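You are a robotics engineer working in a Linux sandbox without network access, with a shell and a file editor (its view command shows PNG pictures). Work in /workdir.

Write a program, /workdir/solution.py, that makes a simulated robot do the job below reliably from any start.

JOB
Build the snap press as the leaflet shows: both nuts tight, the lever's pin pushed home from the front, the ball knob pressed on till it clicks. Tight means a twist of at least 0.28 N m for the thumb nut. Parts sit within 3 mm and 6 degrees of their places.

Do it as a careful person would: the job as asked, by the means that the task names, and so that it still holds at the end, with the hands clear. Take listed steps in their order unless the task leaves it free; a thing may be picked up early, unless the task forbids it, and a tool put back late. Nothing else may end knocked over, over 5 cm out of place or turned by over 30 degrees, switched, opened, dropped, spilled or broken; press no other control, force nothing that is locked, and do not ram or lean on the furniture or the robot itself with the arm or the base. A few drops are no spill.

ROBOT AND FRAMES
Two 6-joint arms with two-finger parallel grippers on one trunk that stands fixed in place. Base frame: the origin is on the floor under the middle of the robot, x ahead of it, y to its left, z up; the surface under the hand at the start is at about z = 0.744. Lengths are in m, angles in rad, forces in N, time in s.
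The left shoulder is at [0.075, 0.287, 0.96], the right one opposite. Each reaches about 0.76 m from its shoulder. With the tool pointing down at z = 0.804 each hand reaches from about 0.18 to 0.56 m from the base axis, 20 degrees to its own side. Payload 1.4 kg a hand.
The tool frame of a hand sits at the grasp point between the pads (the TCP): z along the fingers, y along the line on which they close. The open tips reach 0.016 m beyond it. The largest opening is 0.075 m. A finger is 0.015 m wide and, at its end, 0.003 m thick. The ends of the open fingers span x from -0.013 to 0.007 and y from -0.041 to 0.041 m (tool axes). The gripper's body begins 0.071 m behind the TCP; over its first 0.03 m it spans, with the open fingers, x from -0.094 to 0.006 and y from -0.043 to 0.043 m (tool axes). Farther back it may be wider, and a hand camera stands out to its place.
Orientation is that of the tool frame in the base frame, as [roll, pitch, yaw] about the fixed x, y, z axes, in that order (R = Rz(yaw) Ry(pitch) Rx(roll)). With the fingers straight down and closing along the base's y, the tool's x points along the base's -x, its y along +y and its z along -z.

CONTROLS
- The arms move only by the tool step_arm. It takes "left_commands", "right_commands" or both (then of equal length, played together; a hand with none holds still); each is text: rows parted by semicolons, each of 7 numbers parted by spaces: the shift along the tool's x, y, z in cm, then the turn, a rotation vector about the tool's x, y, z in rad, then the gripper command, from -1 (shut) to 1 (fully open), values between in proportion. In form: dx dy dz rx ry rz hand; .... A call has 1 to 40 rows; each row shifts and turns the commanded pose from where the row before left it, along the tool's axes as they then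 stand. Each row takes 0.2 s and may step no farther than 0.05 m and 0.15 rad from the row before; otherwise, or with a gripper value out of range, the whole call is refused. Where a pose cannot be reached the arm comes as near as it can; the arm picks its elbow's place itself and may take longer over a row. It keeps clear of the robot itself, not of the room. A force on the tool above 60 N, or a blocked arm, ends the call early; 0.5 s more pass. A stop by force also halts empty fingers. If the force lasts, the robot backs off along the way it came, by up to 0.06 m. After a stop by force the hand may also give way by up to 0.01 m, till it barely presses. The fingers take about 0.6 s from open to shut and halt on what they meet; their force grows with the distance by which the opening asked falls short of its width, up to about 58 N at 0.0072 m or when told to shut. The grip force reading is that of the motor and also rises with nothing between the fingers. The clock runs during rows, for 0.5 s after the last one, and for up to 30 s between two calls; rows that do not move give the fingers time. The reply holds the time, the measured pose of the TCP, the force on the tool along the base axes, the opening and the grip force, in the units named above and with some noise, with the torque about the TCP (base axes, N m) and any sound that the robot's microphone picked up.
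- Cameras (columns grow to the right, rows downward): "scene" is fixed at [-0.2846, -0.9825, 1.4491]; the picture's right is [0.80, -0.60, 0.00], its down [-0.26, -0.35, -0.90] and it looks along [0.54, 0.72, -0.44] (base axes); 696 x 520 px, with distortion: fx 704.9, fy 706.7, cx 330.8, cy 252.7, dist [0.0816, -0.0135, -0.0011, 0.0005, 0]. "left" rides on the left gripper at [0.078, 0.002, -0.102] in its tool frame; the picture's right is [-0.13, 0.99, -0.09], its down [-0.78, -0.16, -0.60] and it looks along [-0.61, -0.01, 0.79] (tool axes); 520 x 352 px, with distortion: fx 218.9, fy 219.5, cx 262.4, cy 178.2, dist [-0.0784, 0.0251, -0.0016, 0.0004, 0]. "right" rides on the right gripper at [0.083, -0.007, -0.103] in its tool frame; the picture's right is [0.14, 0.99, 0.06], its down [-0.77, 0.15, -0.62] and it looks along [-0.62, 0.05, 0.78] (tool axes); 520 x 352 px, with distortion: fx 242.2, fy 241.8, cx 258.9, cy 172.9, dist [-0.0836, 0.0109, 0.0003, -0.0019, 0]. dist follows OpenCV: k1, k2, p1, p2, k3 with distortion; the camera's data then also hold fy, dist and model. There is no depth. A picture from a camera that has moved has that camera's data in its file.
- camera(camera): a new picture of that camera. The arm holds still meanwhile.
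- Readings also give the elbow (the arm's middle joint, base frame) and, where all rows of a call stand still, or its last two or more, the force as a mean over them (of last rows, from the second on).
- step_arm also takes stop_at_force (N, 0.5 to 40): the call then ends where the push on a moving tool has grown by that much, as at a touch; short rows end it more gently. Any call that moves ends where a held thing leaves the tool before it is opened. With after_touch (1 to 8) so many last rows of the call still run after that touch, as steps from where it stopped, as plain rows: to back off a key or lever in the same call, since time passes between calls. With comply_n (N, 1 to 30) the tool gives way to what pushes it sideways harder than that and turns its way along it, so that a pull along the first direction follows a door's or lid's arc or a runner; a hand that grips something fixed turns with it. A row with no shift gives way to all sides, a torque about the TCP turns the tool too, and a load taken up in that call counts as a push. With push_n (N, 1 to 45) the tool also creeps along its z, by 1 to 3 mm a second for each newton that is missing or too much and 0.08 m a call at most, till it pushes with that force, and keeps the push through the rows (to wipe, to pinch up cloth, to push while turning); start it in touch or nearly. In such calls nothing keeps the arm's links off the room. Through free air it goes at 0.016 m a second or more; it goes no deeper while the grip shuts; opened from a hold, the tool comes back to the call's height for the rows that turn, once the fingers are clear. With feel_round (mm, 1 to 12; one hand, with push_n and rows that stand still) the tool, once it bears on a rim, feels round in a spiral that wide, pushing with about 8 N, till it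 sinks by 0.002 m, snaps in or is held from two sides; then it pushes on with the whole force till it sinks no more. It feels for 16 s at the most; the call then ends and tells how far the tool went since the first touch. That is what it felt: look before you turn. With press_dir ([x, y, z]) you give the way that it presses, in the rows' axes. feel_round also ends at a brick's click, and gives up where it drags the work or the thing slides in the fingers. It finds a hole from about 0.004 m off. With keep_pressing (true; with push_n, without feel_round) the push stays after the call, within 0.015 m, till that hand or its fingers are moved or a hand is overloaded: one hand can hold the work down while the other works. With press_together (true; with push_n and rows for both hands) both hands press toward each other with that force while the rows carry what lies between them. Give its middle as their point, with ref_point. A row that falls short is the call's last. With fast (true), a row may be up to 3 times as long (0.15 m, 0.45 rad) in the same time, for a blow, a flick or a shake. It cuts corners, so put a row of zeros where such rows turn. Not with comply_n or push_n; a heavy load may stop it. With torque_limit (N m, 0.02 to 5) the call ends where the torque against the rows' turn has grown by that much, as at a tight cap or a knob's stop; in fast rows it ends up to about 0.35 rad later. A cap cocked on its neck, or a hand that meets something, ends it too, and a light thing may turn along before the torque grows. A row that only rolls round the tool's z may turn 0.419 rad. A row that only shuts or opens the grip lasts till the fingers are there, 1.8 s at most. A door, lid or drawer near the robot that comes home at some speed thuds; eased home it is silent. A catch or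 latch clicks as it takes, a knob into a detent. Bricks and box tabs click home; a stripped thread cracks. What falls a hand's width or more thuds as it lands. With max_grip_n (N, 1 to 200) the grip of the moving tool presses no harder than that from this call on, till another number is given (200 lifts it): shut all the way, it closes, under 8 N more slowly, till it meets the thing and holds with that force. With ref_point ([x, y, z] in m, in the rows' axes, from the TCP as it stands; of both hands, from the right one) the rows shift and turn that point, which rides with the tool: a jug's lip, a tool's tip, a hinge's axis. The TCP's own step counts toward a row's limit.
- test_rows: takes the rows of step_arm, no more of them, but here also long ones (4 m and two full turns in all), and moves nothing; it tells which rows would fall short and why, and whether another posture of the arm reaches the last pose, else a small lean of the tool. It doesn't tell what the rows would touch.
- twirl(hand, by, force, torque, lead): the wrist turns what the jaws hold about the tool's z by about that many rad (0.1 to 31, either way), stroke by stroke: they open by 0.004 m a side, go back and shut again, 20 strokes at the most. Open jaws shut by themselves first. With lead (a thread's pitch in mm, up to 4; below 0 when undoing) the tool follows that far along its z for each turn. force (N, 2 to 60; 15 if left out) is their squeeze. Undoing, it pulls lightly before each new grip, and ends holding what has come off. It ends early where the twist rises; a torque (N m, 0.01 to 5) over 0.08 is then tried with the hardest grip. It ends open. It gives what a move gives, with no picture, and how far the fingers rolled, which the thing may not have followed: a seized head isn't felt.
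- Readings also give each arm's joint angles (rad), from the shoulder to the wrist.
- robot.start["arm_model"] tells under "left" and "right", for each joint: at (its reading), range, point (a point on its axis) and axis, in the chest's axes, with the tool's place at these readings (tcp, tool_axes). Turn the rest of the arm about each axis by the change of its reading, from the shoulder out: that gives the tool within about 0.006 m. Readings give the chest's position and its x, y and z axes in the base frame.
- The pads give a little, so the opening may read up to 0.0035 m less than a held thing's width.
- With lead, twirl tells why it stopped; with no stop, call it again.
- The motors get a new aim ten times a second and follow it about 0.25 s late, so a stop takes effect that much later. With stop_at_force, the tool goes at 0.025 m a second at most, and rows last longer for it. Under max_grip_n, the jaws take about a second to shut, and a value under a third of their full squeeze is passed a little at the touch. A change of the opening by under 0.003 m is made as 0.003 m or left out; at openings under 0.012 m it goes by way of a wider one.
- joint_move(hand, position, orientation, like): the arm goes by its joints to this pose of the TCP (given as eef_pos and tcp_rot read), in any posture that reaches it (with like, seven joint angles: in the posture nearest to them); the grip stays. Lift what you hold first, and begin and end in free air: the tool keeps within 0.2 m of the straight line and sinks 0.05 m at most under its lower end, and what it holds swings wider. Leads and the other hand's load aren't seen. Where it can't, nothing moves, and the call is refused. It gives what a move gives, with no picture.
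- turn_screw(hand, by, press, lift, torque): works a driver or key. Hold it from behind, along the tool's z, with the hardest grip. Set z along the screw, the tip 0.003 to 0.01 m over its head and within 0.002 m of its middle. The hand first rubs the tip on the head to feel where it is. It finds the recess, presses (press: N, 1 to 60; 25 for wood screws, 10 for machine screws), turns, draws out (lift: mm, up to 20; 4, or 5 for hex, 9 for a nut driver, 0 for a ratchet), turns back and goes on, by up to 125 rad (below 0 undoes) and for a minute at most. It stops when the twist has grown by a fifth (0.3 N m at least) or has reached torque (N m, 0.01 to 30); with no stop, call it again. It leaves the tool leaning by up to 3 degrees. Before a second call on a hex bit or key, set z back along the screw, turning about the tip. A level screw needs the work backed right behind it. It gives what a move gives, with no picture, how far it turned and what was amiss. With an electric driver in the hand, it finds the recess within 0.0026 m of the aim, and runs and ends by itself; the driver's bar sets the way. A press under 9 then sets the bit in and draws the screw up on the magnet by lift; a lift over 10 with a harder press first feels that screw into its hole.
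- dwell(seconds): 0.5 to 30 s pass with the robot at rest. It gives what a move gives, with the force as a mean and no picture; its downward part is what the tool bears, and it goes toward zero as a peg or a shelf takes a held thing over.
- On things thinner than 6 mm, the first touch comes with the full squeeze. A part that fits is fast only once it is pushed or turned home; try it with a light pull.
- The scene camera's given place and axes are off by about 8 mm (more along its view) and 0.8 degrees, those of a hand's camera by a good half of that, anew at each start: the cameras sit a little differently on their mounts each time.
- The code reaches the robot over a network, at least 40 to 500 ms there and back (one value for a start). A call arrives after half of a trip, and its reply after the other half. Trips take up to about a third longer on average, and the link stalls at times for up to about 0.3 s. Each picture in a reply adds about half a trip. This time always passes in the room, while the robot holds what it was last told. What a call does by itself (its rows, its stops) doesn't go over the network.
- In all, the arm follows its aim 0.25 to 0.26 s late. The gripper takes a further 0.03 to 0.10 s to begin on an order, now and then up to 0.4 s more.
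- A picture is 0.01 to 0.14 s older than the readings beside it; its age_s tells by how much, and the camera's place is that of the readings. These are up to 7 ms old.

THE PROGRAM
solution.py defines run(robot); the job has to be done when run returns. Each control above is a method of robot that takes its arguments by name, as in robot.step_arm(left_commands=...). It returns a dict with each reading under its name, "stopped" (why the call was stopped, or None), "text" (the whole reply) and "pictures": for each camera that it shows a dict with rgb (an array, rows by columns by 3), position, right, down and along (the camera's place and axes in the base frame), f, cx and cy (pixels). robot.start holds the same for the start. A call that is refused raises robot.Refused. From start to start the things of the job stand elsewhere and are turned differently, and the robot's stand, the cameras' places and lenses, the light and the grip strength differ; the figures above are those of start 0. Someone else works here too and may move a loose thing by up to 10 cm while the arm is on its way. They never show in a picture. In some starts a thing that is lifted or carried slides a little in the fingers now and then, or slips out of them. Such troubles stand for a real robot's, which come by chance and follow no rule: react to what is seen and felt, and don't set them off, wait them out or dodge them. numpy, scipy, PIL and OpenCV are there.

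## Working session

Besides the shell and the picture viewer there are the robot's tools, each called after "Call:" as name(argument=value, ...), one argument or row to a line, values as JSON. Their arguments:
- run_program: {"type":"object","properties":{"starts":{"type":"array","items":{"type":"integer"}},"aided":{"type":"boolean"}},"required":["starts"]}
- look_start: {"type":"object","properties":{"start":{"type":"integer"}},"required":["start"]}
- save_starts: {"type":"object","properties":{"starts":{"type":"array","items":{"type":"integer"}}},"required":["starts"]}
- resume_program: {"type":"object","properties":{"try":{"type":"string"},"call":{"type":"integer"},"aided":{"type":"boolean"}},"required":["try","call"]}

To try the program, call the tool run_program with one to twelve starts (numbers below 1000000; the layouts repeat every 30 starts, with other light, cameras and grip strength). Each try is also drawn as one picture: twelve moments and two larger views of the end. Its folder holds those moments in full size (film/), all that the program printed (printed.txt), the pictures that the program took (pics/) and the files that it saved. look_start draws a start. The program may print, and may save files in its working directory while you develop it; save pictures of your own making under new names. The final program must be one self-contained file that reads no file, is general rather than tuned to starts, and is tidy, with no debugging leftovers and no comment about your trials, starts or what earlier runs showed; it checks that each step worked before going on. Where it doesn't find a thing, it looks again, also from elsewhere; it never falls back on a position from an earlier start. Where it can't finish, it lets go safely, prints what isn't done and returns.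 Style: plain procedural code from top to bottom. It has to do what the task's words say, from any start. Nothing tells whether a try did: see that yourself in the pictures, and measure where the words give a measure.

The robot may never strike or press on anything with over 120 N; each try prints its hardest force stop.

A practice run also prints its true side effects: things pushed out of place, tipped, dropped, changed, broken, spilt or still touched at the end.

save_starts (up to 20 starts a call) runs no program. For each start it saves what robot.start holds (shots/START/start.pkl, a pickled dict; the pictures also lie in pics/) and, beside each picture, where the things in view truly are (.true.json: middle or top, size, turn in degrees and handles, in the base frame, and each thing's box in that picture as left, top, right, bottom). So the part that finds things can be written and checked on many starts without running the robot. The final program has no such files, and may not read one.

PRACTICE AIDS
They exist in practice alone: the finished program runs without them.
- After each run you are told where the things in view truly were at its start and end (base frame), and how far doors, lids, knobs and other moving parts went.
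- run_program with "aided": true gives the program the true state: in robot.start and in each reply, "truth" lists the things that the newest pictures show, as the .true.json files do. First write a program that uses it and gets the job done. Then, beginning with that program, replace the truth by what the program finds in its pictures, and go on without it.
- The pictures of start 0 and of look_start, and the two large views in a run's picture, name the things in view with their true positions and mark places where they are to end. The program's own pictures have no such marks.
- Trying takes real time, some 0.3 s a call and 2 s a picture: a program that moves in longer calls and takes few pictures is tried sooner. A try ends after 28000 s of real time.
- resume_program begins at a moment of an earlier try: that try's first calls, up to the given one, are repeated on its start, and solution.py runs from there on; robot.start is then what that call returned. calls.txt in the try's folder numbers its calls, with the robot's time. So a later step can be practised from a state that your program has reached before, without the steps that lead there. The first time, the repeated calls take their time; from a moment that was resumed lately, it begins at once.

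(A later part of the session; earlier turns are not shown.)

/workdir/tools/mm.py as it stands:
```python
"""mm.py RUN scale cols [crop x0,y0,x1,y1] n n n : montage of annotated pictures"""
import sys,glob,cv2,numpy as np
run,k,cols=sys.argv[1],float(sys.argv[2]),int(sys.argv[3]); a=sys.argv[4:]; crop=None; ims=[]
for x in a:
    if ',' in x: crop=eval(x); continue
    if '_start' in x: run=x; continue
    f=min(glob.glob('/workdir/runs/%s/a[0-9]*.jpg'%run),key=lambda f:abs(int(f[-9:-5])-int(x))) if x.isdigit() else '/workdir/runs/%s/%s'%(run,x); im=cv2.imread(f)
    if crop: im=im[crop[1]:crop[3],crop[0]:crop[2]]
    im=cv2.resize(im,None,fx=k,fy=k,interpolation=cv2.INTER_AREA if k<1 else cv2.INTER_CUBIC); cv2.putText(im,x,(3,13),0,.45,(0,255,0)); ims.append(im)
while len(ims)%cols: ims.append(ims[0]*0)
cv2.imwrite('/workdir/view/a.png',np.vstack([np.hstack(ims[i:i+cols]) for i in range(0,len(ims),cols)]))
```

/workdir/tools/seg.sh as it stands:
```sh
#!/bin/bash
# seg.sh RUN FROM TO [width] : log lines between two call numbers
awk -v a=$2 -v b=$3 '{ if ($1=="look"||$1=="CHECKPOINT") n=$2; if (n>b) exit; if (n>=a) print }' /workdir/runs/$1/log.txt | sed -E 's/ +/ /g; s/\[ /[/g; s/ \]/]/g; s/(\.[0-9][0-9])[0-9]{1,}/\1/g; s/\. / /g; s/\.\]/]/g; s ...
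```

Call:
run_program(
  starts=[30,35,37,40,53,44,39,43,45,46,49,50],
)

```text
start 30: the program ran to its end; ended at 1845 s after 1014 calls; force stops 0; side effects: press nut1 is still touched; picture: runs/040_start30/film.png
truly, at the start (base frame, m): die table middle [0.597, 0.305, 0.751], turned -5.0 degrees; edge fence middle [0.438, -0.405, 0.757], turned 146.0 degrees; lower die middle [0.462, -0.139, 0.778], turned -177.0 degrees; return spring middle [0.35, -0.187, 0.791], turned -85.0 degrees; return spring middle [0.359, -0.294, 0.791], turned -85.0 degrees; guide bar middle [0.271, 0.33, 0.768], turned 93.0 degrees; ram middle [0.437, -0.247, 0.796], turned -131.0 degrees; press head middle [0.543, 0.369, 0.758], turned 91.0 degrees; press lever middle [0.356, 0.339, 0.771], turned 48.0 degrees; pivot pin middle [0.45, -0.193, 0.772], turned -35.0 degrees; thumb nut middle [0.355, -0.24, 0.773], turned -68.0 degrees; thumb nut middle [0.364, -0.347, 0.773], turned -134.0 degrees; ball knob middle [0.293, -0.218, 0.759], turned -75.0 degrees; peg board middle [0.357, -0.267, 0.758], turned -85.0 degrees; pin rack middle [0.45, -0.193, 0.761], turned -103.0 degrees; leaflet middle [0.605, 0.029, 0.871], turned -89.0 degrees
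truly, at the end (base frame, m): die table middle [0.386, 0.015, 0.768], turned -88.0 degrees; edge fence middle [0.423, 0.015, 0.774], turned -88.0 degrees; lower die middle [0.385, 0.014, 0.774], turned 178.0 degrees; return spring middle [0.384, 0.082, 0.785], turned 154.0 degrees; return spring middle [0.387, -0.052, 0.785], turned -116.0 degrees; guide bar middle [0.385, 0.015, 0.815], turned -88.0 degrees; ram middle [0.385, 0.015, 0.838], turned -84.0 degrees; press head middle [0.386, 0.015, 0.871], turned -88.0 degrees; press lever middle [0.356, 0.339, 0.771], turned 30.0 degrees; pivot pin middle [0.45, -0.193, 0.772], turned -35.0 degrees; thumb nut middle [0.383, 0.081, 0.863], turned -79.0 degrees; ball knob middle [0.293, -0.218, 0.759], turned -75.0 degrees; peg board middle [0.357, -0.267, 0.758], turned -85.0 degrees; parts board middle [0.366, 0.322, 0.753], turned -85.0 degrees; tension disc middle [0.336, -0.486, 0.77], turned -73.0 degrees; felt washer middle [0.393, -0.469, 0.77], turned -73.0 degrees
the nut 2 cannot be fitted
1892

start 35: the program ran to its end; ended at 1540 s after 867 calls; force stops 0; side effects: none; picture: runs/040_start35/film.png
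truly, at the start (base frame, m): die table middle [0.73, 0.428, 0.744], turned 178.0 degrees; edge fence middle [0.337, -0.399, 0.75], turned 130.0 degrees; lower die middle [0.516, -0.176, 0.77], turned 54.0 degrees; return spring middle [0.434, -0.167, 0.784], turned -95.0 degrees; return spring middle [0.424, -0.274, 0.784], turned -95.0 degrees; guide bar middle [0.395, 0.351, 0.76], turned 92.0 degrees; ram middle [0.521, -0.287, 0.789], turned -22.0 degrees; press head middle [0.429, 0.157, 0.765], turned -151.0 degrees; press lever middle [0.478, 0.368, 0.762], turned -92.0 degrees; pivot pin middle [0.519, -0.231, 0.765], turned 46.0 degrees; thumb nut middle [0.429, -0.221, 0.766], turned -55.0 degrees; thumb nut middle [0.419, -0.328, 0.766], turned -78.0 degrees; ball knob middle [0.338, -0.164, 0.752], turned -51.0 degrees; tension disc middle [0.382, -0.505, 0.764], turned -39.0 degrees; felt washer middle [0.42, -0.457, 0.764], turned -39.0 degrees; cone spring middle [0.427, -0.541, 0.77], turned -39.0 degrees
truly, at the end (base frame, m): die table middle [0.485, 0.047, 0.761], turned 87.0 degrees; lower die middle [0.485, 0.047, 0.767], turned 37.0 degrees; return spring middle [0.489, 0.114, 0.778], turned -80.0 degrees; return spring middle [0.48, -0.021, 0.778], turned 128.0 degrees; guide bar middle [0.485, 0.046, 0.808], turned 87.0 degrees; ram middle [0.485, 0.046, 0.831], turned 8.0 degrees; press head middle [0.485, 0.047, 0.864], turned -94.0 degrees; press lever middle [0.488, 0.095, 0.88], turned 96.0 degrees; pivot pin middle [0.478, 0.024, 0.882], turned -94.0 degrees; thumb nut middle [0.489, 0.113, 0.856], turned -67.0 degrees; thumb nut middle [0.481, -0.021, 0.856], turned -62.0 degrees; ball knob middle [0.494, 0.17, 0.877], turned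 -19.0 degrees; felt washer middle [0.42, -0.457, 0.764], turned -39.0 degrees; tension disc middle [0.382, -0.505, 0.764], turned -39.0 degrees; peg board middle [0.427, -0.247, 0.751], turned -96.0 degrees; tension nut middle [0.465, -0.493, 0.768], turned -39.0 degrees
BUILT
1592

start 37: the program ran to its end; ended at 1084 s after 684 calls; force stops 0; side effects: none; picture: runs/040_start37/film.png
truly, at the start (base frame, m): die table middle [0.662, 0.275, 0.753], turned 56.0 degrees; edge fence middle [0.654, -0.359, 0.759], turned 123.0 degrees; lower die middle [0.462, -0.236, 0.78], turned -166.0 degrees; return spring middle [0.369, -0.174, 0.793], turned -82.0 degrees; return spring middle [0.384, -0.281, 0.793], turned -82.0 degrees; guide bar middle [0.353, 0.273, 0.77], turned 84.0 degrees; ram middle [0.47, -0.347, 0.798], turned 118.0 degrees; press head middle [0.36, 0.069, 0.785], turned 43.0 degrees; press lever middle [0.45, 0.298, 0.773], turned 154.0 degrees; pivot pin middle [0.466, -0.292, 0.775], turned -85.0 degrees; thumb nut middle [0.377, -0.228, 0.775], turned 47.0 degrees; thumb nut middle [0.391, -0.335, 0.775], turned -118.0 degrees; ball knob middle [0.325, -0.29, 0.761], turned -89.0 degrees; peg board middle [0.38, -0.255, 0.76], turned -82.0 degrees; pin rack middle [0.466, -0.292, 0.763], turned -86.0 degrees; tension disc middle [0.377, -0.454, 0.774], turned -119.0 degrees
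truly, at the end (base frame, m): die table middle [0.448, 0.004, 0.77], turned 86.0 degrees; edge fence middle [0.486, 0.001, 0.776], turned -93.0 degrees; lower die middle [0.449, 0.004, 0.776], turned -173.0 degrees; return spring middle [0.453, 0.071, 0.788], turned -51.0 degrees; return spring middle [0.445, -0.064, 0.788], turned 3.0 degrees; guide bar middle [0.448, 0.003, 0.817], turned 87.0 degrees; ram middle [0.448, 0.004, 0.84], turned 165.0 degrees; press head middle [0.449, 0.003, 0.874], turned -94.0 degrees; press lever middle [0.45, 0.298, 0.773], turned 34.0 degrees; pivot pin middle [0.466, -0.292, 0.775], turned -85.0 degrees; thumb nut middle [0.453, 0.071, 0.866], turned 127.0 degrees; thumb nut middle [0.323, -0.094, 0.752], turned 24.0 degrees; ball knob middle [0.325, -0.29, 0.761], turned -89.0 degrees; tension disc middle [0.377, -0.454, 0.774], turned -119.0 degrees; peg board middle [0.381, -0.255, 0.76], turned -82.0 degrees; cone spring middle [0.348, -0.507, 0.781], turned -119.0 degrees
the nut 2 cannot be fitted
1144

start 40: the program ran to its end; ended at 1599 s after 867 calls; force stops 0; side effects: press fence is still touched; picture: runs/040_start40/film.png
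truly, at the start (base frame, m): die table middle [0.712, 0.332, 0.746], turned 93.0 degrees; edge fence middle [0.365, -0.336, 0.752], turned 91.0 degrees; lower die middle [0.565, -0.145, 0.773], turned 119.0 degrees; return spring middle [0.469, -0.201, 0.786], turned -92.0 degrees; return spring middle [0.465, -0.306, 0.786], turned -92.0 degrees; guide bar middle [0.413, 0.243, 0.763], turned 75.0 degrees; ram middle [0.571, -0.253, 0.79], turned -134.0 degrees; press head middle [0.568, 0.198, 0.785], turned 80.0 degrees; press lever middle [0.512, 0.271, 0.766], turned -98.0 degrees; pivot pin middle [0.568, -0.199, 0.767], turned 107.0 degrees; thumb nut middle [0.467, -0.254, 0.768], turned 153.0 degrees; thumb nut middle [0.463, -0.358, 0.768], turned 17.0 degrees; ball knob middle [0.385, -0.23, 0.754], turned -131.0 degrees; cone spring middle [0.444, -0.535, 0.771], turned -98.0 degrees; tension disc middle [0.451, -0.481, 0.765], turned -98.0 degrees; peg board middle [0.476, -0.512, 0.754], turned -98.0 degrees
truly, at the end (base frame, m): die table middle [0.524, 0.004, 0.763], turned 87.0 degrees; edge fence middle [0.531, 0.03, 1.008], turned -63.0 degrees; return spring middle [0.469, -0.201, 0.786], turned -92.0 degrees; return spring middle [0.465, -0.306, 0.786], turned -92.0 degrees; guide bar middle [0.413, 0.243, 0.763], turned 75.0 degrees; ram middle [0.571, -0.253, 0.79], turned -134.0 degrees; press head middle [0.568, 0.198, 0.785], turned 80.0 degrees; press lever middle [0.512, 0.271, 0.766], turned -98.0 degrees; pivot pin middle [0.568, -0.199, 0.767], turned 107.0 degrees; thumb nut middle [0.467, -0.254, 0.768], turned 153.0 degrees; thumb nut middle [0.463, -0.358, 0.768], turned 17.0 degrees; ball knob middle [0.385, -0.23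, 0.754], turned -131.0 degrees; leaflet middle [0.733, -0.022, 0.882], turned -93.0 degrees; pin rack middle [0.568, -0.199, 0.757], turned -86.0 degrees; parts board middle [0.508, 0.253, 0.749], turned -98.0 degrees; peg board middle [0.466, -0.28, 0.753], turned -92.0 degrees
the fence cannot be fitted
2093

start 53: the program ran to its end; ended at 1854 s after 1208 calls; force stops 0; side effects: none; picture: runs/040_start53/film.png
truly, at the start (base frame, m): die table middle [0.733, 0.295, 0.741], turned -89.0 degrees; edge fence middle [0.557, -0.437, 0.748], turned 6.0 degrees; lower die middle [0.536, -0.17, 0.769], turned -89.0 degrees; return spring middle [0.424, -0.184, 0.782], turned -94.0 degrees; return spring middle [0.418, -0.293, 0.782], turned -94.0 degrees; guide bar middle [0.399, 0.226, 0.757], turned 109.0 degrees; ram middle [0.525, -0.283, 0.787], turned -127.0 degrees; press head middle [0.582, 0.318, 0.763], turned 165.0 degrees; press lever middle [0.463, 0.226, 0.76], turned -101.0 degrees; pivot pin middle [0.531, -0.227, 0.763], turned 3.0 degrees; thumb nut middle [0.421, -0.239, 0.764], turned -9.0 degrees; thumb nut middle [0.414, -0.348, 0.764], turned 63.0 degrees; ball knob middle [0.354, -0.155, 0.749], turned -105.0 degrees; peg board middle [0.419, -0.266, 0.749], turned -94.0 degrees; pin rack middle [0.531, -0.227, 0.752], turned -96.0 degrees; parts board middle [0.466, 0.213, 0.743], turned -101.0 degrees
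truly, at the end (base frame, m): die table middle [0.486, -0.009, 0.759], turned -93.0 degrees; edge fence middle [0.524, -0.011, 0.765], turned 87.0 degrees; lower die middle [0.486, -0.01, 0.765], turned -104.0 degrees; return spring middle [0.49, 0.058, 0.776], turned -67.0 degrees; return spring middle [0.483, -0.078, 0.776], turned 85.0 degrees; guide bar middle [0.486, -0.01, 0.807], turned 87.0 degrees; ram middle [0.486, -0.01, 0.83], turned -100.0 degrees; press head middle [0.486, -0.01, 0.864], turned -93.0 degrees; press lever middle [0.489, 0.039, 0.88], turned 98.0 degrees; pivot pin middle [0.479, -0.033, 0.882], turned 86.0 degrees; thumb nut middle [0.489, 0.058, 0.856], turned 10.0 degrees; thumb nut middle [0.483, -0.078, 0.856], turned 75.0 degrees; ball knob middle [0.493, 0.115, 0.877], turned -4.0 degrees; peg board middle [0.419, -0.266, 0.749], turned -94.0 degrees; parts board middle [0.466, 0.214, 0.743], turned -101.0 degrees; tension disc middle [0.448, -0.54, 0.759], turned -106.0 degrees
BUILT
1918

start 44: the program ran to its end; ended at 1426 s after 876 calls; force stops 0; side effects: none; picture: runs/040_start44/film.png
truly, at the start (base frame, m): die table middle [0.602, 0.356, 0.747], turned 54.0 degrees; edge fence middle [0.581, -0.231, 0.753], turned 169.0 degrees; lower die middle [0.446, -0.085, 0.774], turned -128.0 degrees; return spring middle [0.356, -0.09, 0.787], turned -88.0 degrees; return spring middle [0.359, -0.198, 0.787], turned -88.0 degrees; guide bar middle [0.299, 0.4, 0.765], turned 72.0 degrees; ram middle [0.441, -0.197, 0.792], turned 59.0 degrees; press head middle [0.483, 0.446, 0.784], turned 136.0 degrees; press lever middle [0.379, 0.397, 0.766], turned -95.0 degrees; pivot pin middle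 [0.443, -0.141, 0.768], turned 176.0 degrees; thumb nut middle [0.357, -0.144, 0.769], turned 91.0 degrees; thumb nut middle [0.36, -0.252, 0.769], turned 56.0 degrees; ball knob middle [0.274, -0.124, 0.755], turned 147.0 degrees; peg board middle [0.358, -0.171, 0.754], turned -88.0 degrees; pin rack middle [0.443, -0.141, 0.757], turned -93.0 degrees; tension disc middle [0.369, -0.378, 0.765], turned -109.0 degrees
truly, at the end (base frame, m): die table middle [0.398, 0.083, 0.764], turned -91.0 degrees; edge fence middle [0.436, 0.082, 0.77], turned -91.0 degrees; lower die middle [0.398, 0.083, 0.77], turned -97.0 degrees; return spring middle [0.397, 0.015, 0.782], turned -132.0 degrees; return spring middle [0.399, 0.151, 0.782], turned 150.0 degrees; guide bar middle [0.398, 0.083, 0.812], turned -91.0 degrees; ram middle [0.398, 0.083, 0.835], turned 89.0 degrees; press head middle [0.399, 0.083, 0.869], turned -91.0 degrees; press lever middle [0.4, 0.132, 0.884], turned -92.0 degrees; pivot pin middle [0.392, 0.06, 0.887], turned 88.0 degrees; thumb nut middle [0.399, 0.151, 0.86], turned 100.0 degrees; thumb nut middle [0.397, 0.015, 0.86], turned 120.0 degrees; ball knob middle [0.402, 0.208, 0.881], turned 6.0 degrees; tension disc middle [0.369, -0.378, 0.765], turned -109.0 degrees; cone spring middle [0.351, -0.429, 0.771], turned -109.0 degrees; felt washer middle [0.423, -0.397, 0.765], turned -109.0 degrees
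BUILT
1569

start 39: the program ran to its end; ended at 1362 s after 840 calls; force stops 0; side effects: none; picture: runs/040_start39/film.png
truly, at the start (base frame, m): die table middle [0.673, 0.375, 0.75], turned -122.0 degrees; edge fence middle [0.615, -0.344, 0.756], turned 72.0 degrees; lower die middle [0.527, -0.193, 0.777], turned -48.0 degrees; return spring middle [0.456, -0.166, 0.791], turned -102.0 degrees; return spring middle [0.433, -0.274, 0.791], turned -102.0 degrees; guide bar middle [0.368, 0.259, 0.766], turned -52.0 degrees; ram middle [0.526, -0.307, 0.796], turned -179.0 degrees; press head middle [0.628, 0.418, 0.771], turned 50.0 degrees; press lever middle [0.451, 0.306, 0.769], turned 178.0 degrees; pivot pin middle [0.527, -0.25, 0.772], turned -34.0 degrees; thumb nut middle [0.444, -0.22, 0.773], turned -29.0 degrees; thumb nut middle [0.421, -0.328, 0.773], turned 87.0 degrees; ball knob middle [0.342, -0.138, 0.758], turned -55.0 degrees; tension disc middle [0.409, -0.459, 0.77], turned -74.0 degrees; cone spring middle [0.426, -0.514, 0.776], turned -74.0 degrees; peg board middle [0.447, -0.478, 0.758], turned -74.0 degrees
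truly, at the end (base frame, m): die table middle [0.484, 0.02, 0.767], turned 90.0 degrees; edge fence middle [0.523, 0.019, 0.774], turned -90.0 degrees; lower die middle [0.484, 0.02, 0.773], turned -113.0 degrees; return spring middle [0.484, -0.049, 0.785], turned -129.0 degrees; return spring middle [0.484, 0.09, 0.785], turned -73.0 degrees; guide bar middle [0.484, 0.02, 0.816], turned -90.0 degrees; ram middle [0.484, 0.02, 0.84], turned -147.0 degrees; press head middle [0.483, 0.021, 0.874], turned -91.0 degrees; press lever middle [0.483, 0.071, 0.89], turned 101.0 degrees; pivot pin middle [0.477, -0.003, 0.892], turned -90.0 degrees; thumb nut middle [0.484, 0.089, 0.866], turned -34.0 degrees; thumb nut middle [0.483, -0.049, 0.866], turned 125.0 degrees; ball knob middle [0.484, 0.149, 0.887], turned -8.0 degrees; tension disc middle [0.409, -0.459, 0.77], turned -74.0 degrees; parts board middle [0.456, 0.295, 0.751], turned -74.0 degrees; peg board middle [0.438, -0.246, 0.757], turned -102.0 degrees
BUILT
1480

start 43: the program ran to its end; ended at 1679 s after 995 calls; force stops 0; side effects: none; picture: runs/040_start43/film.png
truly, at the start (base frame, m): die table middle [0.671, 0.377, 0.749], turned -109.0 degrees; edge fence middle [0.682, -0.312, 0.755], turned 104.0 degrees; lower die middle [0.497, -0.109, 0.776], turned -121.0 degrees; return spring middle [0.401, -0.155, 0.79], turned -90.0 degrees; return spring middle [0.4, -0.265, 0.79], turned -90.0 degrees; guide bar middle [0.339, 0.322, 0.766], turned 89.0 degrees; ram middle [0.51, -0.222, 0.795], turned -66.0 degrees; press head middle [0.584, 0.415, 0.778], turned 128.0 degrees; press lever middle [0.415, 0.337, 0.768], turned -91.0 degrees; pivot pin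 middle [0.503, -0.165, 0.771], turned -68.0 degrees; thumb nut middle [0.4, -0.21, 0.772], turned -33.0 degrees; thumb nut middle [0.399, -0.32, 0.772], turned 164.0 degrees; ball knob middle [0.324, -0.152, 0.757], turned -98.0 degrees; cone spring middle [0.334, -0.464, 0.776], turned -141.0 degrees; tension nut middle [0.375, -0.513, 0.773], turned -141.0 degrees; tension disc middle [0.38, -0.426, 0.769], turned -141.0 degrees
truly, at the end (base frame, m): die table middle [0.463, 0.084, 0.766], turned 87.0 degrees; edge fence middle [0.502, 0.081, 0.773], turned 87.0 degrees; lower die middle [0.464, 0.083, 0.772], turned -155.0 degrees; return spring middle [0.467, 0.152, 0.784], turned -72.0 degrees; return spring middle [0.459, 0.015, 0.784], turned -121.0 degrees; guide bar middle [0.464, 0.083, 0.814], turned -94.0 degrees; ram middle [0.463, 0.083, 0.838], turned -38.0 degrees; press head middle [0.463, 0.084, 0.872], turned -94.0 degrees; press lever middle [0.466, 0.134, 0.888], turned 87.0 degrees; pivot pin middle [0.455, 0.061, 0.89], turned -93.0 degrees; thumb nut middle [0.468, 0.152, 0.864], turned 4.0 degrees; thumb nut middle [0.46, 0.015, 0.864], turned -151.0 degrees; ball knob middle [0.471, 0.211, 0.884], turned -6.0 degrees; tension disc middle [0.38, -0.426, 0.769], turned -141.0 degrees; cone spring middle [0.334, -0.464, 0.776], turned -141.0 degrees; parts board middle [0.428, 0.32, 0.751], turned -91.0 degrees
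BUILT
1830

start 45: the program ran to its end; ended at 1550 s after 852 calls; force stops 0; side effects: none; picture: runs/040_start45/film.png
truly, at the start (base frame, m): die table middle [0.501, 0.256, 0.749], turned 2.0 degrees; edge fence middle [0.667, -0.208, 0.756], turned -164.0 degrees; lower die middle [0.511, -0.106, 0.777], turned -175.0 degrees; return spring middle [0.408, -0.04, 0.791], turned -85.0 degrees; return spring middle [0.418, -0.151, 0.791], turned -85.0 degrees; guide bar middle [0.33, 0.402, 0.765], turned 92.0 degrees; ram middle [0.5, -0.221, 0.796], turned 141.0 degrees; press head middle [0.403, 0.24, 0.783], turned -166.0 degrees; press lever middle [0.413, 0.46, 0.768], turned -73.0 degrees; pivot pin middle [0.506, -0.163, 0.772], turned 27.0 degrees; thumb nut middle [0.413, -0.095, 0.773], turned -151.0 degrees; thumb nut middle [0.422, -0.206, 0.773], turned -84.0 degrees; ball knob middle [0.34, -0.07, 0.758], turned 161.0 degrees; peg board middle [0.415, -0.123, 0.757], turned -85.0 degrees; pin rack middle [0.506, -0.163, 0.76], turned -95.0 degrees; felt washer middle [0.435, -0.333, 0.771], turned -42.0 degrees
truly, at the end (base frame, m): die table middle [0.449, 0.12, 0.767], turned -89.0 degrees; edge fence middle [0.488, 0.12, 0.774], turned -89.0 degrees; lower die middle [0.449, 0.119, 0.773], turned -91.0 degrees; return spring middle [0.447, 0.189, 0.785], turned 145.0 degrees; return spring middle [0.45, 0.05, 0.785], turned 76.0 degrees; guide bar middle [0.448, 0.119, 0.816], turned -89.0 degrees; ram middle [0.449, 0.119, 0.84], turned 170.0 degrees; press head middle [0.449, 0.12, 0.875], turned -89.0 degrees; press lever middle [0.449, 0.17, 0.89], turned 92.0 degrees; pivot pin middle [0.444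, 0.096, 0.893], turned -90.0 degrees; thumb nut middle [0.448, 0.189, 0.866], turned 54.0 degrees; thumb nut middle [0.45, 0.05, 0.866], turned -147.0 degrees; ball knob middle [0.449, 0.248, 0.887], turned 9.0 degrees; tension disc middle [0.392, -0.381, 0.771], turned -42.0 degrees; felt washer middle [0.435, -0.333, 0.771], turned -42.0 degrees; cone spring middle [0.437, -0.421, 0.777], turned -42.0 degrees
BUILT
1703

start 46: the program ran to its end; ended at 1776 s after 1066 calls; force stops 0; side effects: none; picture: runs/040_start46/film.png
truly, at the start (base frame, m): die table middle [0.665, 0.318, 0.752], turned -22.0 degrees; edge fence middle [0.49, -0.409, 0.758], turned 74.0 degrees; lower die middle [0.497, -0.179, 0.779], turned -158.0 degrees; return spring middle [0.425, -0.152, 0.793], turned -100.0 degrees; return spring middle [0.407, -0.26, 0.793], turned -100.0 degrees; guide bar middle [0.356, 0.258, 0.768], turned 93.0 degrees; ram middle [0.504, -0.292, 0.797], turned -127.0 degrees; press head middle [0.473, 0.397, 0.782], turned -101.0 degrees; press lever middle [0.41, 0.278, 0.771], turned 86.0 degrees; pivot pin middle [0.501, -0.236, 0.774], turned -54.0 degrees; thumb nut middle [0.416, -0.206, 0.775], turned -41.0 degrees; thumb nut middle [0.397, -0.313, 0.775], turned 111.0 degrees; ball knob middle [0.34, -0.132, 0.76], turned -83.0 degrees; peg board middle [0.411, -0.233, 0.759], turned -100.0 degrees; pin rack middle [0.501, -0.236, 0.762], turned -87.0 degrees; parts board middle [0.406, 0.267, 0.753], turned -89.0 degrees
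truly, at the end (base frame, m): die table middle [0.449, -0.004, 0.769], turned 87.0 degrees; edge fence middle [0.487, -0.005, 0.776], turned 87.0 degrees; lower die middle [0.45, -0.004, 0.775], turned 179.0 degrees; return spring middle [0.446, -0.072, 0.787], turned 86.0 degrees; return spring middle [0.453, 0.065, 0.787], turned -64.0 degrees; guide bar middle [0.449, -0.004, 0.817], turned 87.0 degrees; ram middle [0.449, -0.003, 0.84], turned -84.0 degrees; press head middle [0.449, -0.003, 0.875], turned -93.0 degrees; press lever middle [0.452, 0.046, 0.89], turned 85.0 degrees; pivot pin middle [0.442, -0.026, 0.893], turned -94.0 degrees; thumb nut middle [0.453, 0.064, 0.866], turned 77.0 degrees; thumb nut middle [0.446, -0.072, 0.866], turned -85.0 degrees; ball knob middle [0.457, 0.123, 0.887], turned -6.0 degrees; parts board middle [0.406, 0.267, 0.753], turned -89.0 degrees; tension disc middle [0.396, -0.487, 0.769], turned -114.0 degrees; peg board middle [0.411, -0.233, 0.759], turned -100.0 degrees
BUILT
2088

start 49: the program ran to its end; ended at 653 s after 195 calls; force stops 0; side effects: none; picture: runs/040_start49/film.png
truly, at the start (base frame, m): die table middle [0.548, 0.378, 0.744], turned 134.0 degrees; edge fence middle [0.571, -0.246, 0.751], turned 23.0 degrees; lower die middle [0.444, -0.184, 0.771], turned -29.0 degrees; return spring middle [0.369, -0.136, 0.784], turned -92.0 degrees; return spring middle [0.365, -0.243, 0.784], turned -92.0 degrees; guide bar middle [0.27, 0.263, 0.762], turned 80.0 degrees; ram middle [0.464, -0.292, 0.789], turned 166.0 degrees; press head middle [0.513, 0.403, 0.779], turned -72.0 degrees; press lever middle [0.34, 0.3, 0.765], turned -92.0 degrees; pivot pin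 middle [0.454, -0.238, 0.766], turned 40.0 degrees; thumb nut middle [0.367, -0.189, 0.767], turned -147.0 degrees; thumb nut middle [0.363, -0.296, 0.767], turned 72.0 degrees; ball knob middle [0.286, -0.218, 0.752], turned -109.0 degrees; peg board middle [0.366, -0.216, 0.751], turned -92.0 degrees; pin rack middle [0.454, -0.238, 0.755], turned -79.0 degrees; parts board middle [0.339, 0.267, 0.747], turned -92.0 degrees
truly, at the end (base frame, m): die table middle [0.548, 0.378, 0.744], turned 134.0 degrees; edge fence middle [0.571, -0.246, 0.751], turned 23.0 degrees; lower die middle [0.444, -0.184, 0.771], turned -29.0 degrees; return spring middle [0.369, -0.136, 0.784], turned -92.0 degrees; return spring middle [0.365, -0.243, 0.784], turned -92.0 degrees; guide bar middle [0.27, 0.263, 0.762], turned 80.0 degrees; ram middle [0.464, -0.292, 0.789], turned 166.0 degrees; press head middle [0.513, 0.403, 0.779], turned -72.0 degrees; press lever middle [0.34, 0.3, 0.765], turned -92.0 degrees; pivot pin middle [0.454, -0.238, 0.766], turned 40.0 degrees; thumb nut middle [0.367, -0.189, 0.767], turned -147.0 degrees; thumb nut middle [0.363, -0.296, 0.767], turned 72.0 degrees; ball knob middle [0.286, -0.218, 0.752], turned -109.0 degrees; parts board middle [0.339, 0.267, 0.747], turned -92.0 degrees; tension disc middle [0.355, -0.46, 0.764], turned -106.0 degrees; peg board middle [0.366, -0.216, 0.751], turned -92.0 degrees
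the die table cannot be fitted
679

start 50: the program ran to its end; ended at 1987 s after 986 calls; force stops 0; side effects: none; picture: runs/040_start50/film.png
truly, at the start (base frame, m): die table middle [0.61, 0.469, 0.751], turned -66.0 degrees; edge fence middle [0.638, -0.217, 0.757], turned 143.0 degrees; lower die middle [0.444, -0.095, 0.778], turned -164.0 degrees; return spring middle [0.336, -0.063, 0.791], turned -75.0 degrees; return spring middle [0.365, -0.167, 0.791], turned -75.0 degrees; guide bar middle [0.294, 0.325, 0.767], turned 79.0 degrees; ram middle [0.484, -0.199, 0.796], turned -177.0 degrees; press head middle [0.457, 0.458, 0.776], turned -143.0 degrees; press lever middle [0.364, 0.37, 0.77], turned -91.0 degrees; pivot pin middle [0.464, -0.147, 0.772], turned 138.0 degrees; thumb nut middle [0.351, -0.115, 0.773], turned 118.0 degrees; thumb nut middle [0.379, -0.219, 0.773], turned -11.0 degrees; ball knob middle [0.407, 0.009, 0.759], turned -67.0 degrees; peg board middle [0.358, -0.141, 0.758], turned -75.0 degrees; pin rack middle [0.464, -0.147, 0.761], turned -69.0 degrees; tension disc middle [0.343, -0.317, 0.771], turned -79.0 degrees
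truly, at the end (base frame, m): die table middle [0.393, 0.143, 0.768], turned 92.0 degrees; edge fence middle [0.431, 0.145, 0.774], turned -87.0 degrees; lower die middle [0.394, 0.143, 0.774], turned -109.0 degrees; return spring middle [0.396, 0.076, 0.785], turned 106.0 degrees; return spring middle [0.39, 0.21, 0.785], turned -86.0 degrees; guide bar middle [0.394, 0.143, 0.815], turned -87.0 degrees; ram middle [0.394, 0.144, 0.838], turned -145.0 degrees; press head middle [0.393, 0.144, 0.872], turned -88.0 degrees; press lever middle [0.393, 0.193, 0.887], turned 102.0 degrees; pivot pin middle [0.389, 0.121, 0.89], turned 92.0 degrees; thumb nut middle [0.391, 0.211, 0.864], turned 6.0 degrees; thumb nut middle [0.396, 0.076, 0.864], turned -86.0 degrees; ball knob middle [0.391, 0.269, 0.884], turned 4.0 degrees; cone spring middle [0.353, -0.374, 0.777], turned -79.0 degrees; tension disc middle [0.343, -0.317, 0.771], turned -79.0 degrees; tension nut middle [0.415, -0.363, 0.775], turned -79.0 degrees
BUILT
2195
```

```bash
cd /workdir/tools; cat ev.py; python ev.py 040 700
```

```text
"""ev.py RUN : one line of events per start"""
import sys,glob,re
for d in sorted(glob.glob('/workdir/runs/%s*'%sys.argv[1])):
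    o=[]; n=0; pl=0
    for l in open(d+'/log.txt'):
        l=re.sub(r' +',' ',l.strip()).replace('[ ','[').replace(' ]',']'); w=l.split()
        if not w: continue
        if w[0]=='look': n=w[1]
        elif w[0]=='CHECKPOINT': o.append('|%s@%s'%(''.join(x[:2] for x in w[3:-1]) or 'end',w[1]))
        elif w[0]=='pick':
            if float(w[-3])>3.5 or w[-1]!='0' or w[1]=='head': o.append('%s%s%.0f%s'%(w[1][:2],w[-4][0].upper(),float(w[-3]),'s'+w[-1] if w[-1]!='0' else ''))
        elif w[0]=='aside': o.append('>')
        elif w[0]=='draw': o.append('DRAW%s'%n+('inf' if 'inf' in l else ''))
        elif w[0]=='entered':
            if w[-1]!='1': o.append('e'+w[1][:2]+w[-1])
        elif w[0]=='Trying': o.append('!%s(%s)'%(n,l[18:]))
        elif w[0]=='confirm':
            v=[float(x) for x in re.search(r'\[(.*?)\]',l).group(1).split()]
            if not v or max(v)+sum(v)/len(v)<.88: o.append('?%s%s'%(w[1][:2],n))
        elif w[0]=='find_near': o.append('F'+w[1][:2])
        elif w[0]=='slid?': o.append('slid')
        elif w[0]=='hand': o.append('HANDOVER%s'%n)
        elif w[0]=='place': o.append('.')
        elif w[0]=='pressed': o.append('p'+w[3])
        elif w[0] in('STOPPED','CRASH','BUILT'): o.append(w[0])
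        elif re.match(r'\[\d+\]$',w[0]) and 'snap' not in l and 'left the tool' in l: o.append('~')
        elif re.match(r'\[\d+\]$',w[0]) and 'snap' not in l:
            m=re.search(r'\(row \d+: (.*?)[;(]',l); o.append(w[0]+(m.group(1)[-22:] if m else re.sub(r'stopped in row.*?: ','',l[len(w[0]):])[:45]))
    s=' '.join(o); s=re.sub(r'(\|\w+@\d+ )+(?=\|)','',s).replace('. ','.')
    print(d[14:],s[:int(sys.argv[2]) if len(sys.argv)>2 else 900])
040_start30 ?gu20 |dita@20 Fgu Fgu Fgu Fgu |sp2@193 ?sp235 |he@313 heL6 > heL3 > heL0 |nu2@510 !522(left arm finds no free way) ?nu551 [572] heard: thud, thud ?nu709 ?nu713 Fnu ?nu713 ?nu715 ?nu757 ?nu761 Fnu ?nu767 Fnu ?nu767 ?nu769 Fnu ?nu769 ?nu771 !774(nut 2 is not where it was) ?nu780 Fnu ?nu782 ?nu784 ?nu826 ?nu830 Fnu ?nu832 ~ ~ ?nu873 ?nu877 Fnu ?nu879 ?nu881 ?nu923 ?nu927 Fnu ?nu930 ?nu933 ~ ?nu960 ?nu964 Fnu ?nu966 ?nu1013 STOPPED |end@1014
040_start35 ?fe20 |dita@20 Ffe ?fe27 Ffe diL5 > |fe@120 ~ !128(fence slipped out) Ffe ~ !145(fence slipped out) Ffe > |guba@301 ~ !313(guide bar slipped out) Fgu |he@397 heL1 ehe3 |pi@718 .p0.3 |kn@814 BUILT |end@867
040_start37 |dita@20 diL6 > heL3 > diR5 |fe@137 feR3s14 |he@347 heL1 |nu2@510 slid slid slid slid slid slid slid slid slid slid !586(nut 2 does not go in) slid slid slid slid slid slid [607]uld meet the other arm [608]uld meet the other arm [609]uld meet the other arm [610]uld meet the other arm [611]uld meet the other arm [612]uld meet the other arm [613]uld meet the other arm [614]joint 4 at its end  [615]uld meet the other arm slid slid [618]uld meet the other arm [619]joint 4 at its end  [620]joint 4 at its end  [621]joint 4 at its end  [622]uld meet the other arm [623]uld meet the other arm [624]uld meet the other arm [625]uld meet the other arm [626]uld meet the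 other arm slid slid [629]uld meet t
040_start39 |dita@20 Fdi diL5 > |fe@125 feR4s10 > |he@342 heL1 |nu2@489 enu2 |pi@655 Fpi Fle ...p1.1 p2.4 |kn@788 BUILT |end@840
040_start40 ?le20 |dita@20 Fle diL7 > diR4 |fe@124 feR5 > feR5 ~ !155(fence slipped out) Ffe Ffe feL19 !178(fingers missed the fence) Ffe Ffe feL19 > > > > > > !311(fence does not come to hand) > > > > > > !410(fence does not come to hand) > > > > > > !510(fence does not come to hand) > > > > > slid > !609(fence does not come to hand) > > > > > > !708(fence does not come to hand) > > > > > > !809(fence does not come to hand) > > > > !864(fence is not where it was) STOPPED |end@865 > [867]joint 4 at its end  |end@867
040_start43 ?kn20 |dita@20 Fkn Fkn heL3 > diL5 > |fe@141 feR6s17 > !169(fence is not where it was) Ffe > > |he@417 heL0 ehe2 |nu2@578 !581(nut 2 is not where it was) Fnu ?nu588 Fnu ~ |pi@801 .p1.p0.6 |kn@917 ekn2 BUILT |end@995
040_start44 |fe@89 feR3s17 > |ra@286 era2 |he@333 heL1 |pi@666 [667]joint 4 at its end  !666(left arm was stopped) !686(lever is not where it was) Fle Fle leL18 !707(lever is not where it was) Fle ........p-0.7 |kn@824 BUILT |end@876
040_start45 |dita@20 heL3 > |fe@110 feR4 > |he@330 heL0 |nu2@485 enu2 !546(left arm finds no free way) !546(left arm finds no free way) !546(left arm finds no free way) !546(left arm finds no free way) ~ |pi@685 Fpi ........p0.2 |kn@805 BUILT |end@852
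040_start46 |dita@20 diL5 > |fe@110 efe2 |he@331 heL1 |pi@700 ........!857(pin does not go in) [870]joint 4 at its end  !857(right arm was stopped) .epi3 p0.3 p1.4 [996] the arm was blocked; the commanded pose is n [997] the arm was blocked; the commanded pose is n [998] the arm was blocked; the commanded pose is n p1.4 |kn@1005 BUILT |end@1066
040_start49 ?di20 |dita@20 Fdi ?di27 Fdi ?di32 Fdi Fdi Fdi Fdi ?di49 Fdi diLinf !57(rasp reaches the die table) Fdi Fdi Fdi Fdi Fdi !79(die table is not to be seen) Fdi Fdi ?di92 Fdi ?di96 Fdi diLinf !100(rasp reaches the die table) Fdi ?di106 Fdi ?di108 Fdi ?di110 Fdi Fdi !123(die table is not to be seen) Fdi Fdi ?di137 Fdi diLinf !142(rasp reaches the die table) Fdi ?di149 Fdi Fdi Fdi Fdi diLinf !168(rasp reaches the die table) Fdi diLinf !174(rasp reaches the die table) Fdi Fdi diLinf !182(rasp reaches the die table) Fdi Fdi Fdi diLinf !194(rasp reaches the die table) STOPPED |end@195
040_start50 |dita@20 diL6 > |sp1@159 ?sp201 |ra@288 slid slid slid slid slid !316(ram does not go home) era2 |he@348 heL0 ~ !360(head slipped out) Fhe heL1 |nu1@420 enu2 |nu2@528 slid slid |pi@690 slid > > .p0.1 |kn@825 ekn2 BUILT |end@986
040_start53 ?le20 |dita@20 Fle Fdi heL3 > DRAW52 Fdi diL5 > |he@372 heR1 slid slid |nu2@558 slid slid slid slid slid slid !645(nut 2 does not go in) !713(nut 2 does not go in) !771(nut 2 does not go in) slid enu6 ?nu1036 |pi@1036 ..slid p-1.4 !1146(fingers missed the pin) |kn@1154 BUILT |end@1208
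```

```bash
cd /workdir/tools; ./seg.sh 040_start30 510 574 105 | sed 's/  */ /g'; echo; ./seg.sh 040_start37 510 545 105| sed 's/  */ /g'; python mm.py 040_start30 1 4 400,230,760,530 522 528 551 555 040_start37 515 520 522 528 
```

```text
 look 510 l he60
confirm nut 1 [0.69] [-0.2 0 0.8 -0.7 0.3 -0]
DONE nut 1 [-0.2 0 0.8 -0.7 0.3 -0]
CHECKPOINT 510 9 nut 2 t=873
pick nut 2 right 0.2 skew 0
 look 513 r ba75 sp67 pe76 ra77 nu66 lo57 pi72 gu59 di55 fe56 kn76
 look 515 r ba80 sp57 pe76 ra77 nu64 pi76 fe71 kn71
 look 518 r ba78 pe73 ra75 nu60 pi68 kn60
grip nut 2 right w 26.6 25.4 s 0.95 [-1.1 -0.4 -0.4]
 look 522 r ba81 nu68
carry nut 2 0.1
Trying again: the left arm finds no free way
carry nut 2 0.4
 look 526 r ba68 he52 di76 fe81 sp72 gu73 nu59
 look 527 l ba76 he69 di74 lo74 sp74 sp76 gu83 ra69 nu72 nu70
 [0 0 18.5] None [-0.5 -1.4 16.9] [-0.5 0.2 -0.1] [1.9 0.1 -0.1]
 [-0.5 -1.4 18.5] [0 0 0] [-0.5 -1.4 17.4] [4 2.4 -0.3] [1.1 -0.1 0.3]
 [1.5 -2.6 16.5] None [2.1 -2.8 16.2] [4.2 2.4 0] [-2.3 -0.5 -0.5]
 look 531 r ba68 he57 di63 fe80 sp75 gu71 nu62
 look 532 l ba75 he65 di71 lo73 sp71 sp75 gu82 ra66 nu75 nu63
 [1.5 -2.6 14.5] None [2 -2.9 14] [4.3 2.5 0.1] [0.8 0.1 0]
 [1.5 -2.6 9.5] [0 0 -2.5] [1.2 -3.7 11.4] [4.1 2.7 -0.1] [0.1 0.1 5.2]
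 [1.3 -1.5 9.5] [-0.22 0.39 -2.5] [1.6 -3.1 12.8] [4.2 2.6 -0.4] [0.4 -0.4 3]
 [0.9 -0.6 9.5] [-0.45 0.77 -2.5] [1.6 -3 12.7] [4.4 2.4 -0.4] [0 -1.8 4.4]
 [0.4 0.2 9.5] [-0.67 1.16 -2.5] [-0.2 1.7 12.5] [4.9 2.9 -0.2] [0.6 -1.3 3.6]
 [-0.4 0.9 9.5] [-0.9 1.55 -2.5] [0 1.8 12.6] [5 2.7 -0.2] [1.2 -1.6 5.6]
 [-1.3 1.6 9.5] [-1.12 1.94 -2.5] [0 1.9 12.6] [5.1 2.7 -0.2] [2 -1.6 5.7]
 [-2.2 2.2 9.5] [-1.35 2.33 -2.5] [-0.1 2 12.4] [4.9 2.5 -0.3] [3.2 -2.5 4.6]
 [-3.1 2.8 9.5] [-1.57 2.72 -2.5] [-0.1 2.2 12.5] [4.8 2.5 -0.7] [3 -3.8 6.5]
 [-4 3.5 9.5] [-1.8 3.11 -2.5] [-0.5 1.9 12.4] [4.9 2.2 -0.6] [3.3 -3.9 4.8]
 [0 0 8.5] [0 0 -2.5] [-0.6 2 13.1] [1 0.5 -0.2] [-0.6 -0.3 2.5]
 [0 0 8.5] [0 0 -2.5] [-0.3 1.8 12.7] [1.3 0.2 -15.1] [1.5 -0.6 4]
 [0 0 8.5] [0 0 -2.5] [0.1 2 12.8] [0.9 0.5 -29.7] [-0.1 -0.3 3.2]
 [0.1 2 16.8] [0 0 2] [-1 3.1 14.6] [0.5 0.5 -29.9] [-1.1 -0.8 -0.2]
entered nut 2 1
 look 550 r ba74 he57 ra74 nu60 gu80 di79 fe75
 look 551 l ba77 he65 sp71 sp75 ra74 nu76 lo75 ra70 gu83 le39 di70
confirm nut 2 [0.34 0.39] [0 0 5.7 0 0 0]
tighten nut 2 right 11 38 5.7
 look 554 r ba59 he60 sp70 sp70 nu43 nu22 lo75 ra51 gu63 di70 fe69 kn77
 stroke 5.5 mm 0.00 Nm 0.02 0.1 [0.5 -1 0.7]
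 stroke 5.2 mm -0.02 Nm 0.02 0.1 [0.8 0.9 0.4]
 stroke 5.0 mm -0.02 Nm 0.02 0.1 [0.7 1.1 -0.1]
 [572] heard: thud, thud
 stroke 4.7 mm 0.02 Nm 0.02 0.1 [1.7 -0.3 0.1]
 stroke 4.5 mm 0.03 Nm 0.02 0.0 [0.1 0.5 0.1]
 stroke 4.2 mm -0.01 Nm 0.02 0.0 [0.6 1 0.4]
 stroke 4.0 mm 0.02 Nm 0.02 0.1 [1.1 0.6 -0.3]
 stroke 3.7 mm 0.03 Nm 0.02 0.1 [0.8 0.6 -0.2]
 stroke 3.5 mm 0.00 Nm 0.02 0.0 [1.4 0.4 -0.2]
 stroke 3.2 mm 0.05 Nm 0.02 0.1 [1.9 0.8 0.5]
 stroke 3.0 mm 0.03 Nm 0.02 0.1 [1 0.2 0.1]
 stroke 2.7 mm 0.02 Nm 0.02 0.1 [0.8 0.1 -0.7]
 stroke 2.5 mm 0.02 Nm 0.02 0.1 [1.2 -0.1 -0.6]
 stroke 2.2 mm 0.06 Nm 0.02 0.1 [1.4 0.6 -0.9]
 stroke 2.0 mm 0.01 Nm 0.02 0.4 [0.2 -0.6 0.7]
 stroke 1.7 mm 0.01 Nm 0.02 0.1 [1 0.4 0.1]
 stroke 1.5 mm 0.02 Nm 0.02 0.1 [1.4 0.8 1]
 stroke 1.2 mm -0.02 Nm 0.02 0.6 [-0.2 -1.5 0.7]
 stroke 1.0 mm -0.01 Nm 0.02 0.1 [1.1 0.7 0.2]
 stroke 0.8 mm 0.00 Nm 0.02 0.1 [0.1 -1.1 1.7]
 stroke 0.5 mm 0.00 Nm 0.02 0.2 [1.3 0.2 0.6]
 stroke 0.3 mm 0.04 Nm 0.02 0.0 [0.3 -0.5 0]
 stroke 0.0 mm 0.04 Nm 0.02 0.1 [1.7 0.7 0.5]
 stroke -0.2 mm 0.00 Nm 0.02 0.0 [1.2 1.9 0.5]
 stroke -0.5 mm -0.02 Nm 0.02 0.1 [0.6 0.8 -0.2]
 stroke -0.7 mm 0.00 Nm 0.02 0.1 [1.2 0.3 -0.2]
 stroke -1.0 mm 0.02 Nm 0.02 0.0 [1.4 0.1 0.2]
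 stroke -1.2 mm 0.04 Nm 0.02 0.1 [1.3 -0.5 -0.2]
 stroke -1.5 mm 0.04 Nm 0.02 0.1 [0.4 -0.3 0.6]
 stroke -1.7 mm 0.00 Nm 0.02 0.0 [0.5 -0.1 0.8]

 look 510 l he69
confirm nut 1 [0.58] [0.2 0 2.3 0.4 0.6 -0]
DONE nut 1 [0.2 0 2.3 0.4 0.6 -0]
CHECKPOINT 510 9 nut 2 t=847
pick nut 2 right 0.2 skew 0
 look 513 r ba72 sp61 pe73 ra75 nu68 lo51 pi75 gu68 di64 kn78
 look 515 r ba76 sp60 pe74 ra77 nu61 fe64 kn72
 look 518 r ba79 pe72 ra78 nu55 kn67
grip nut 2 right w 26.8 25.7 s 0.95 [-1.4 0.2 -0.8]
 look 522 r ba79 fe73 sp61 nu66
carry nut 2 0.1
 look 525 r ba61 he51 di74 fe80 sp68 gu76 nu64 nu70
 look 526 l ba62 he55 sp79 gu78 ra81 nu76
 [0 0 18.5] None [-0.8 -0.3 17.3] [-0.1 0.1 -0.2] [3.6 1.3 0.6]
 [-0.8 -0.3 18.5] [0 0 0] [-0.9 -1.4 17.4] [4.7 0.2 -0] [1.1 0.9 -0.2]
 [0 -3 16.5] None [-1.4 -3.7 15.3] [4.6 0.2 0] [1.6 0.7 0.1]
 look 530 r ba68 he55 di75 fe81 sp78 gu71 nu70
 look 531 l ba53 he58 sp76 gu75 ra80 nu61
 [0 -3 14.5] None [0.3 -3.8 14.3] [4.9 0.2 -0.1] [0.8 0.9 -0.1]
 [0 -3 9.5] [0 0 -2.5] [-1 -4.9 11.4] [5 -0.2 -0] [1.4 -0.2 4.3]
 [0.5 -2 9.5] [0 0.45 -2.5] [0.7 -3.7 13.1] [5.2 -0.1 -0] [-0.1 -0.1 0.9]
 [0.1 -1 9.5] [0 0.9 -2.5] [1 -3.5 12.8] [5 -0.1 -0] [-1.8 -0.9 3.6]
 [-0.4 0 9.5] [0 1.35 -2.5] [1.2 -3.1 12.9] [5.1 -0.2 -0.2] [-1.1 -1.5 5.3]
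 [-1 1 9.5] [0 1.8 -2.5] [0.1 12.2 11.8] [7.1 -0.5 1.1] [-1.1 -1.8 3.7]
 [0.1 12.2 18.5] [0 0 0] [2.5 11 19.1] [-4.8 0 0.1] [-0.4 -0.2 0.4]
 [0 3 16.5] None [-0.3 3.5 14.4] [-5.2 0.4 0.2] [1.9 1 1.1]
 look 540 r ba65 he53 di66 fe82 gu71 nu27
slid? nut 2 0.24
slid? nut 2 0.19
 look 541 l ba55 he56 sp79 gu78 ra84 nu57
 [0 3 14.5] None [2.9 -2.7 13.6] [-5.3 0.2 -0.1] [-0.6 -1.2 -0.6]
 [0 3 14.5] None [1.4 -3.4 14] [-5.4 0.2 -0.3] [0.2 -2 -1.1]
 [0 3 14.5] None [2.4 -2.5 13.8] [-5.4 0 -0.4] [-0.9 -2.7 -1.6]
 [0 3 14.5] None [2.6 -2.5 14.2] [-5.6 0.2 -0.4] [-0.3 -2.2 -1.1]
 [0 3 14.5] None [2 -2.3 14.4] [-5.6 0 -0.6] [0.3 -2.8 -0.7]
 [0 3 14.5] None [2 -2.5 14.8] [-5.6 0 -0.4] [-0.1 -2.1 -0.9]
 [0 3 9.5] [0 0 -2.5] [0.9 -3.1 12.2] [-5.7 -0.2 -0.4] [1.7 -1.4 3.6]
 [0 0 8.5] [0 0 -2.5] [0.6 0.6 9.3] [-0.2 -0.3 0.3] [2 0.6 1.5]
 [0 0 8.5] [0 0 -2.5] [-7 2.8 9.8] [0.2 1.1 -14.1] [-0.6 0.7 2]
 [0 0 8.5] [0 0 -2.5] [-15.3 2.9 5.6] [-1 2.8 -28.8] [-2.2 -0.9 1]
 [-15.3 2.9 9.6] [0 0 2] [-16.7 2.9 13] [0 0.3 -29.6] [1.3 0.9 0]
 [-16.7 2.9 18.5] [0 0 0] [-17.1 6.7 21.1] [4.7 2.1 0.4] [-1.2 -1.6 -0.6]
 [1.5 -2.6 16.5] None [0.3 4.9 19.3] [5.1 2 0.5] [-1.4 -1 -0.6]
```

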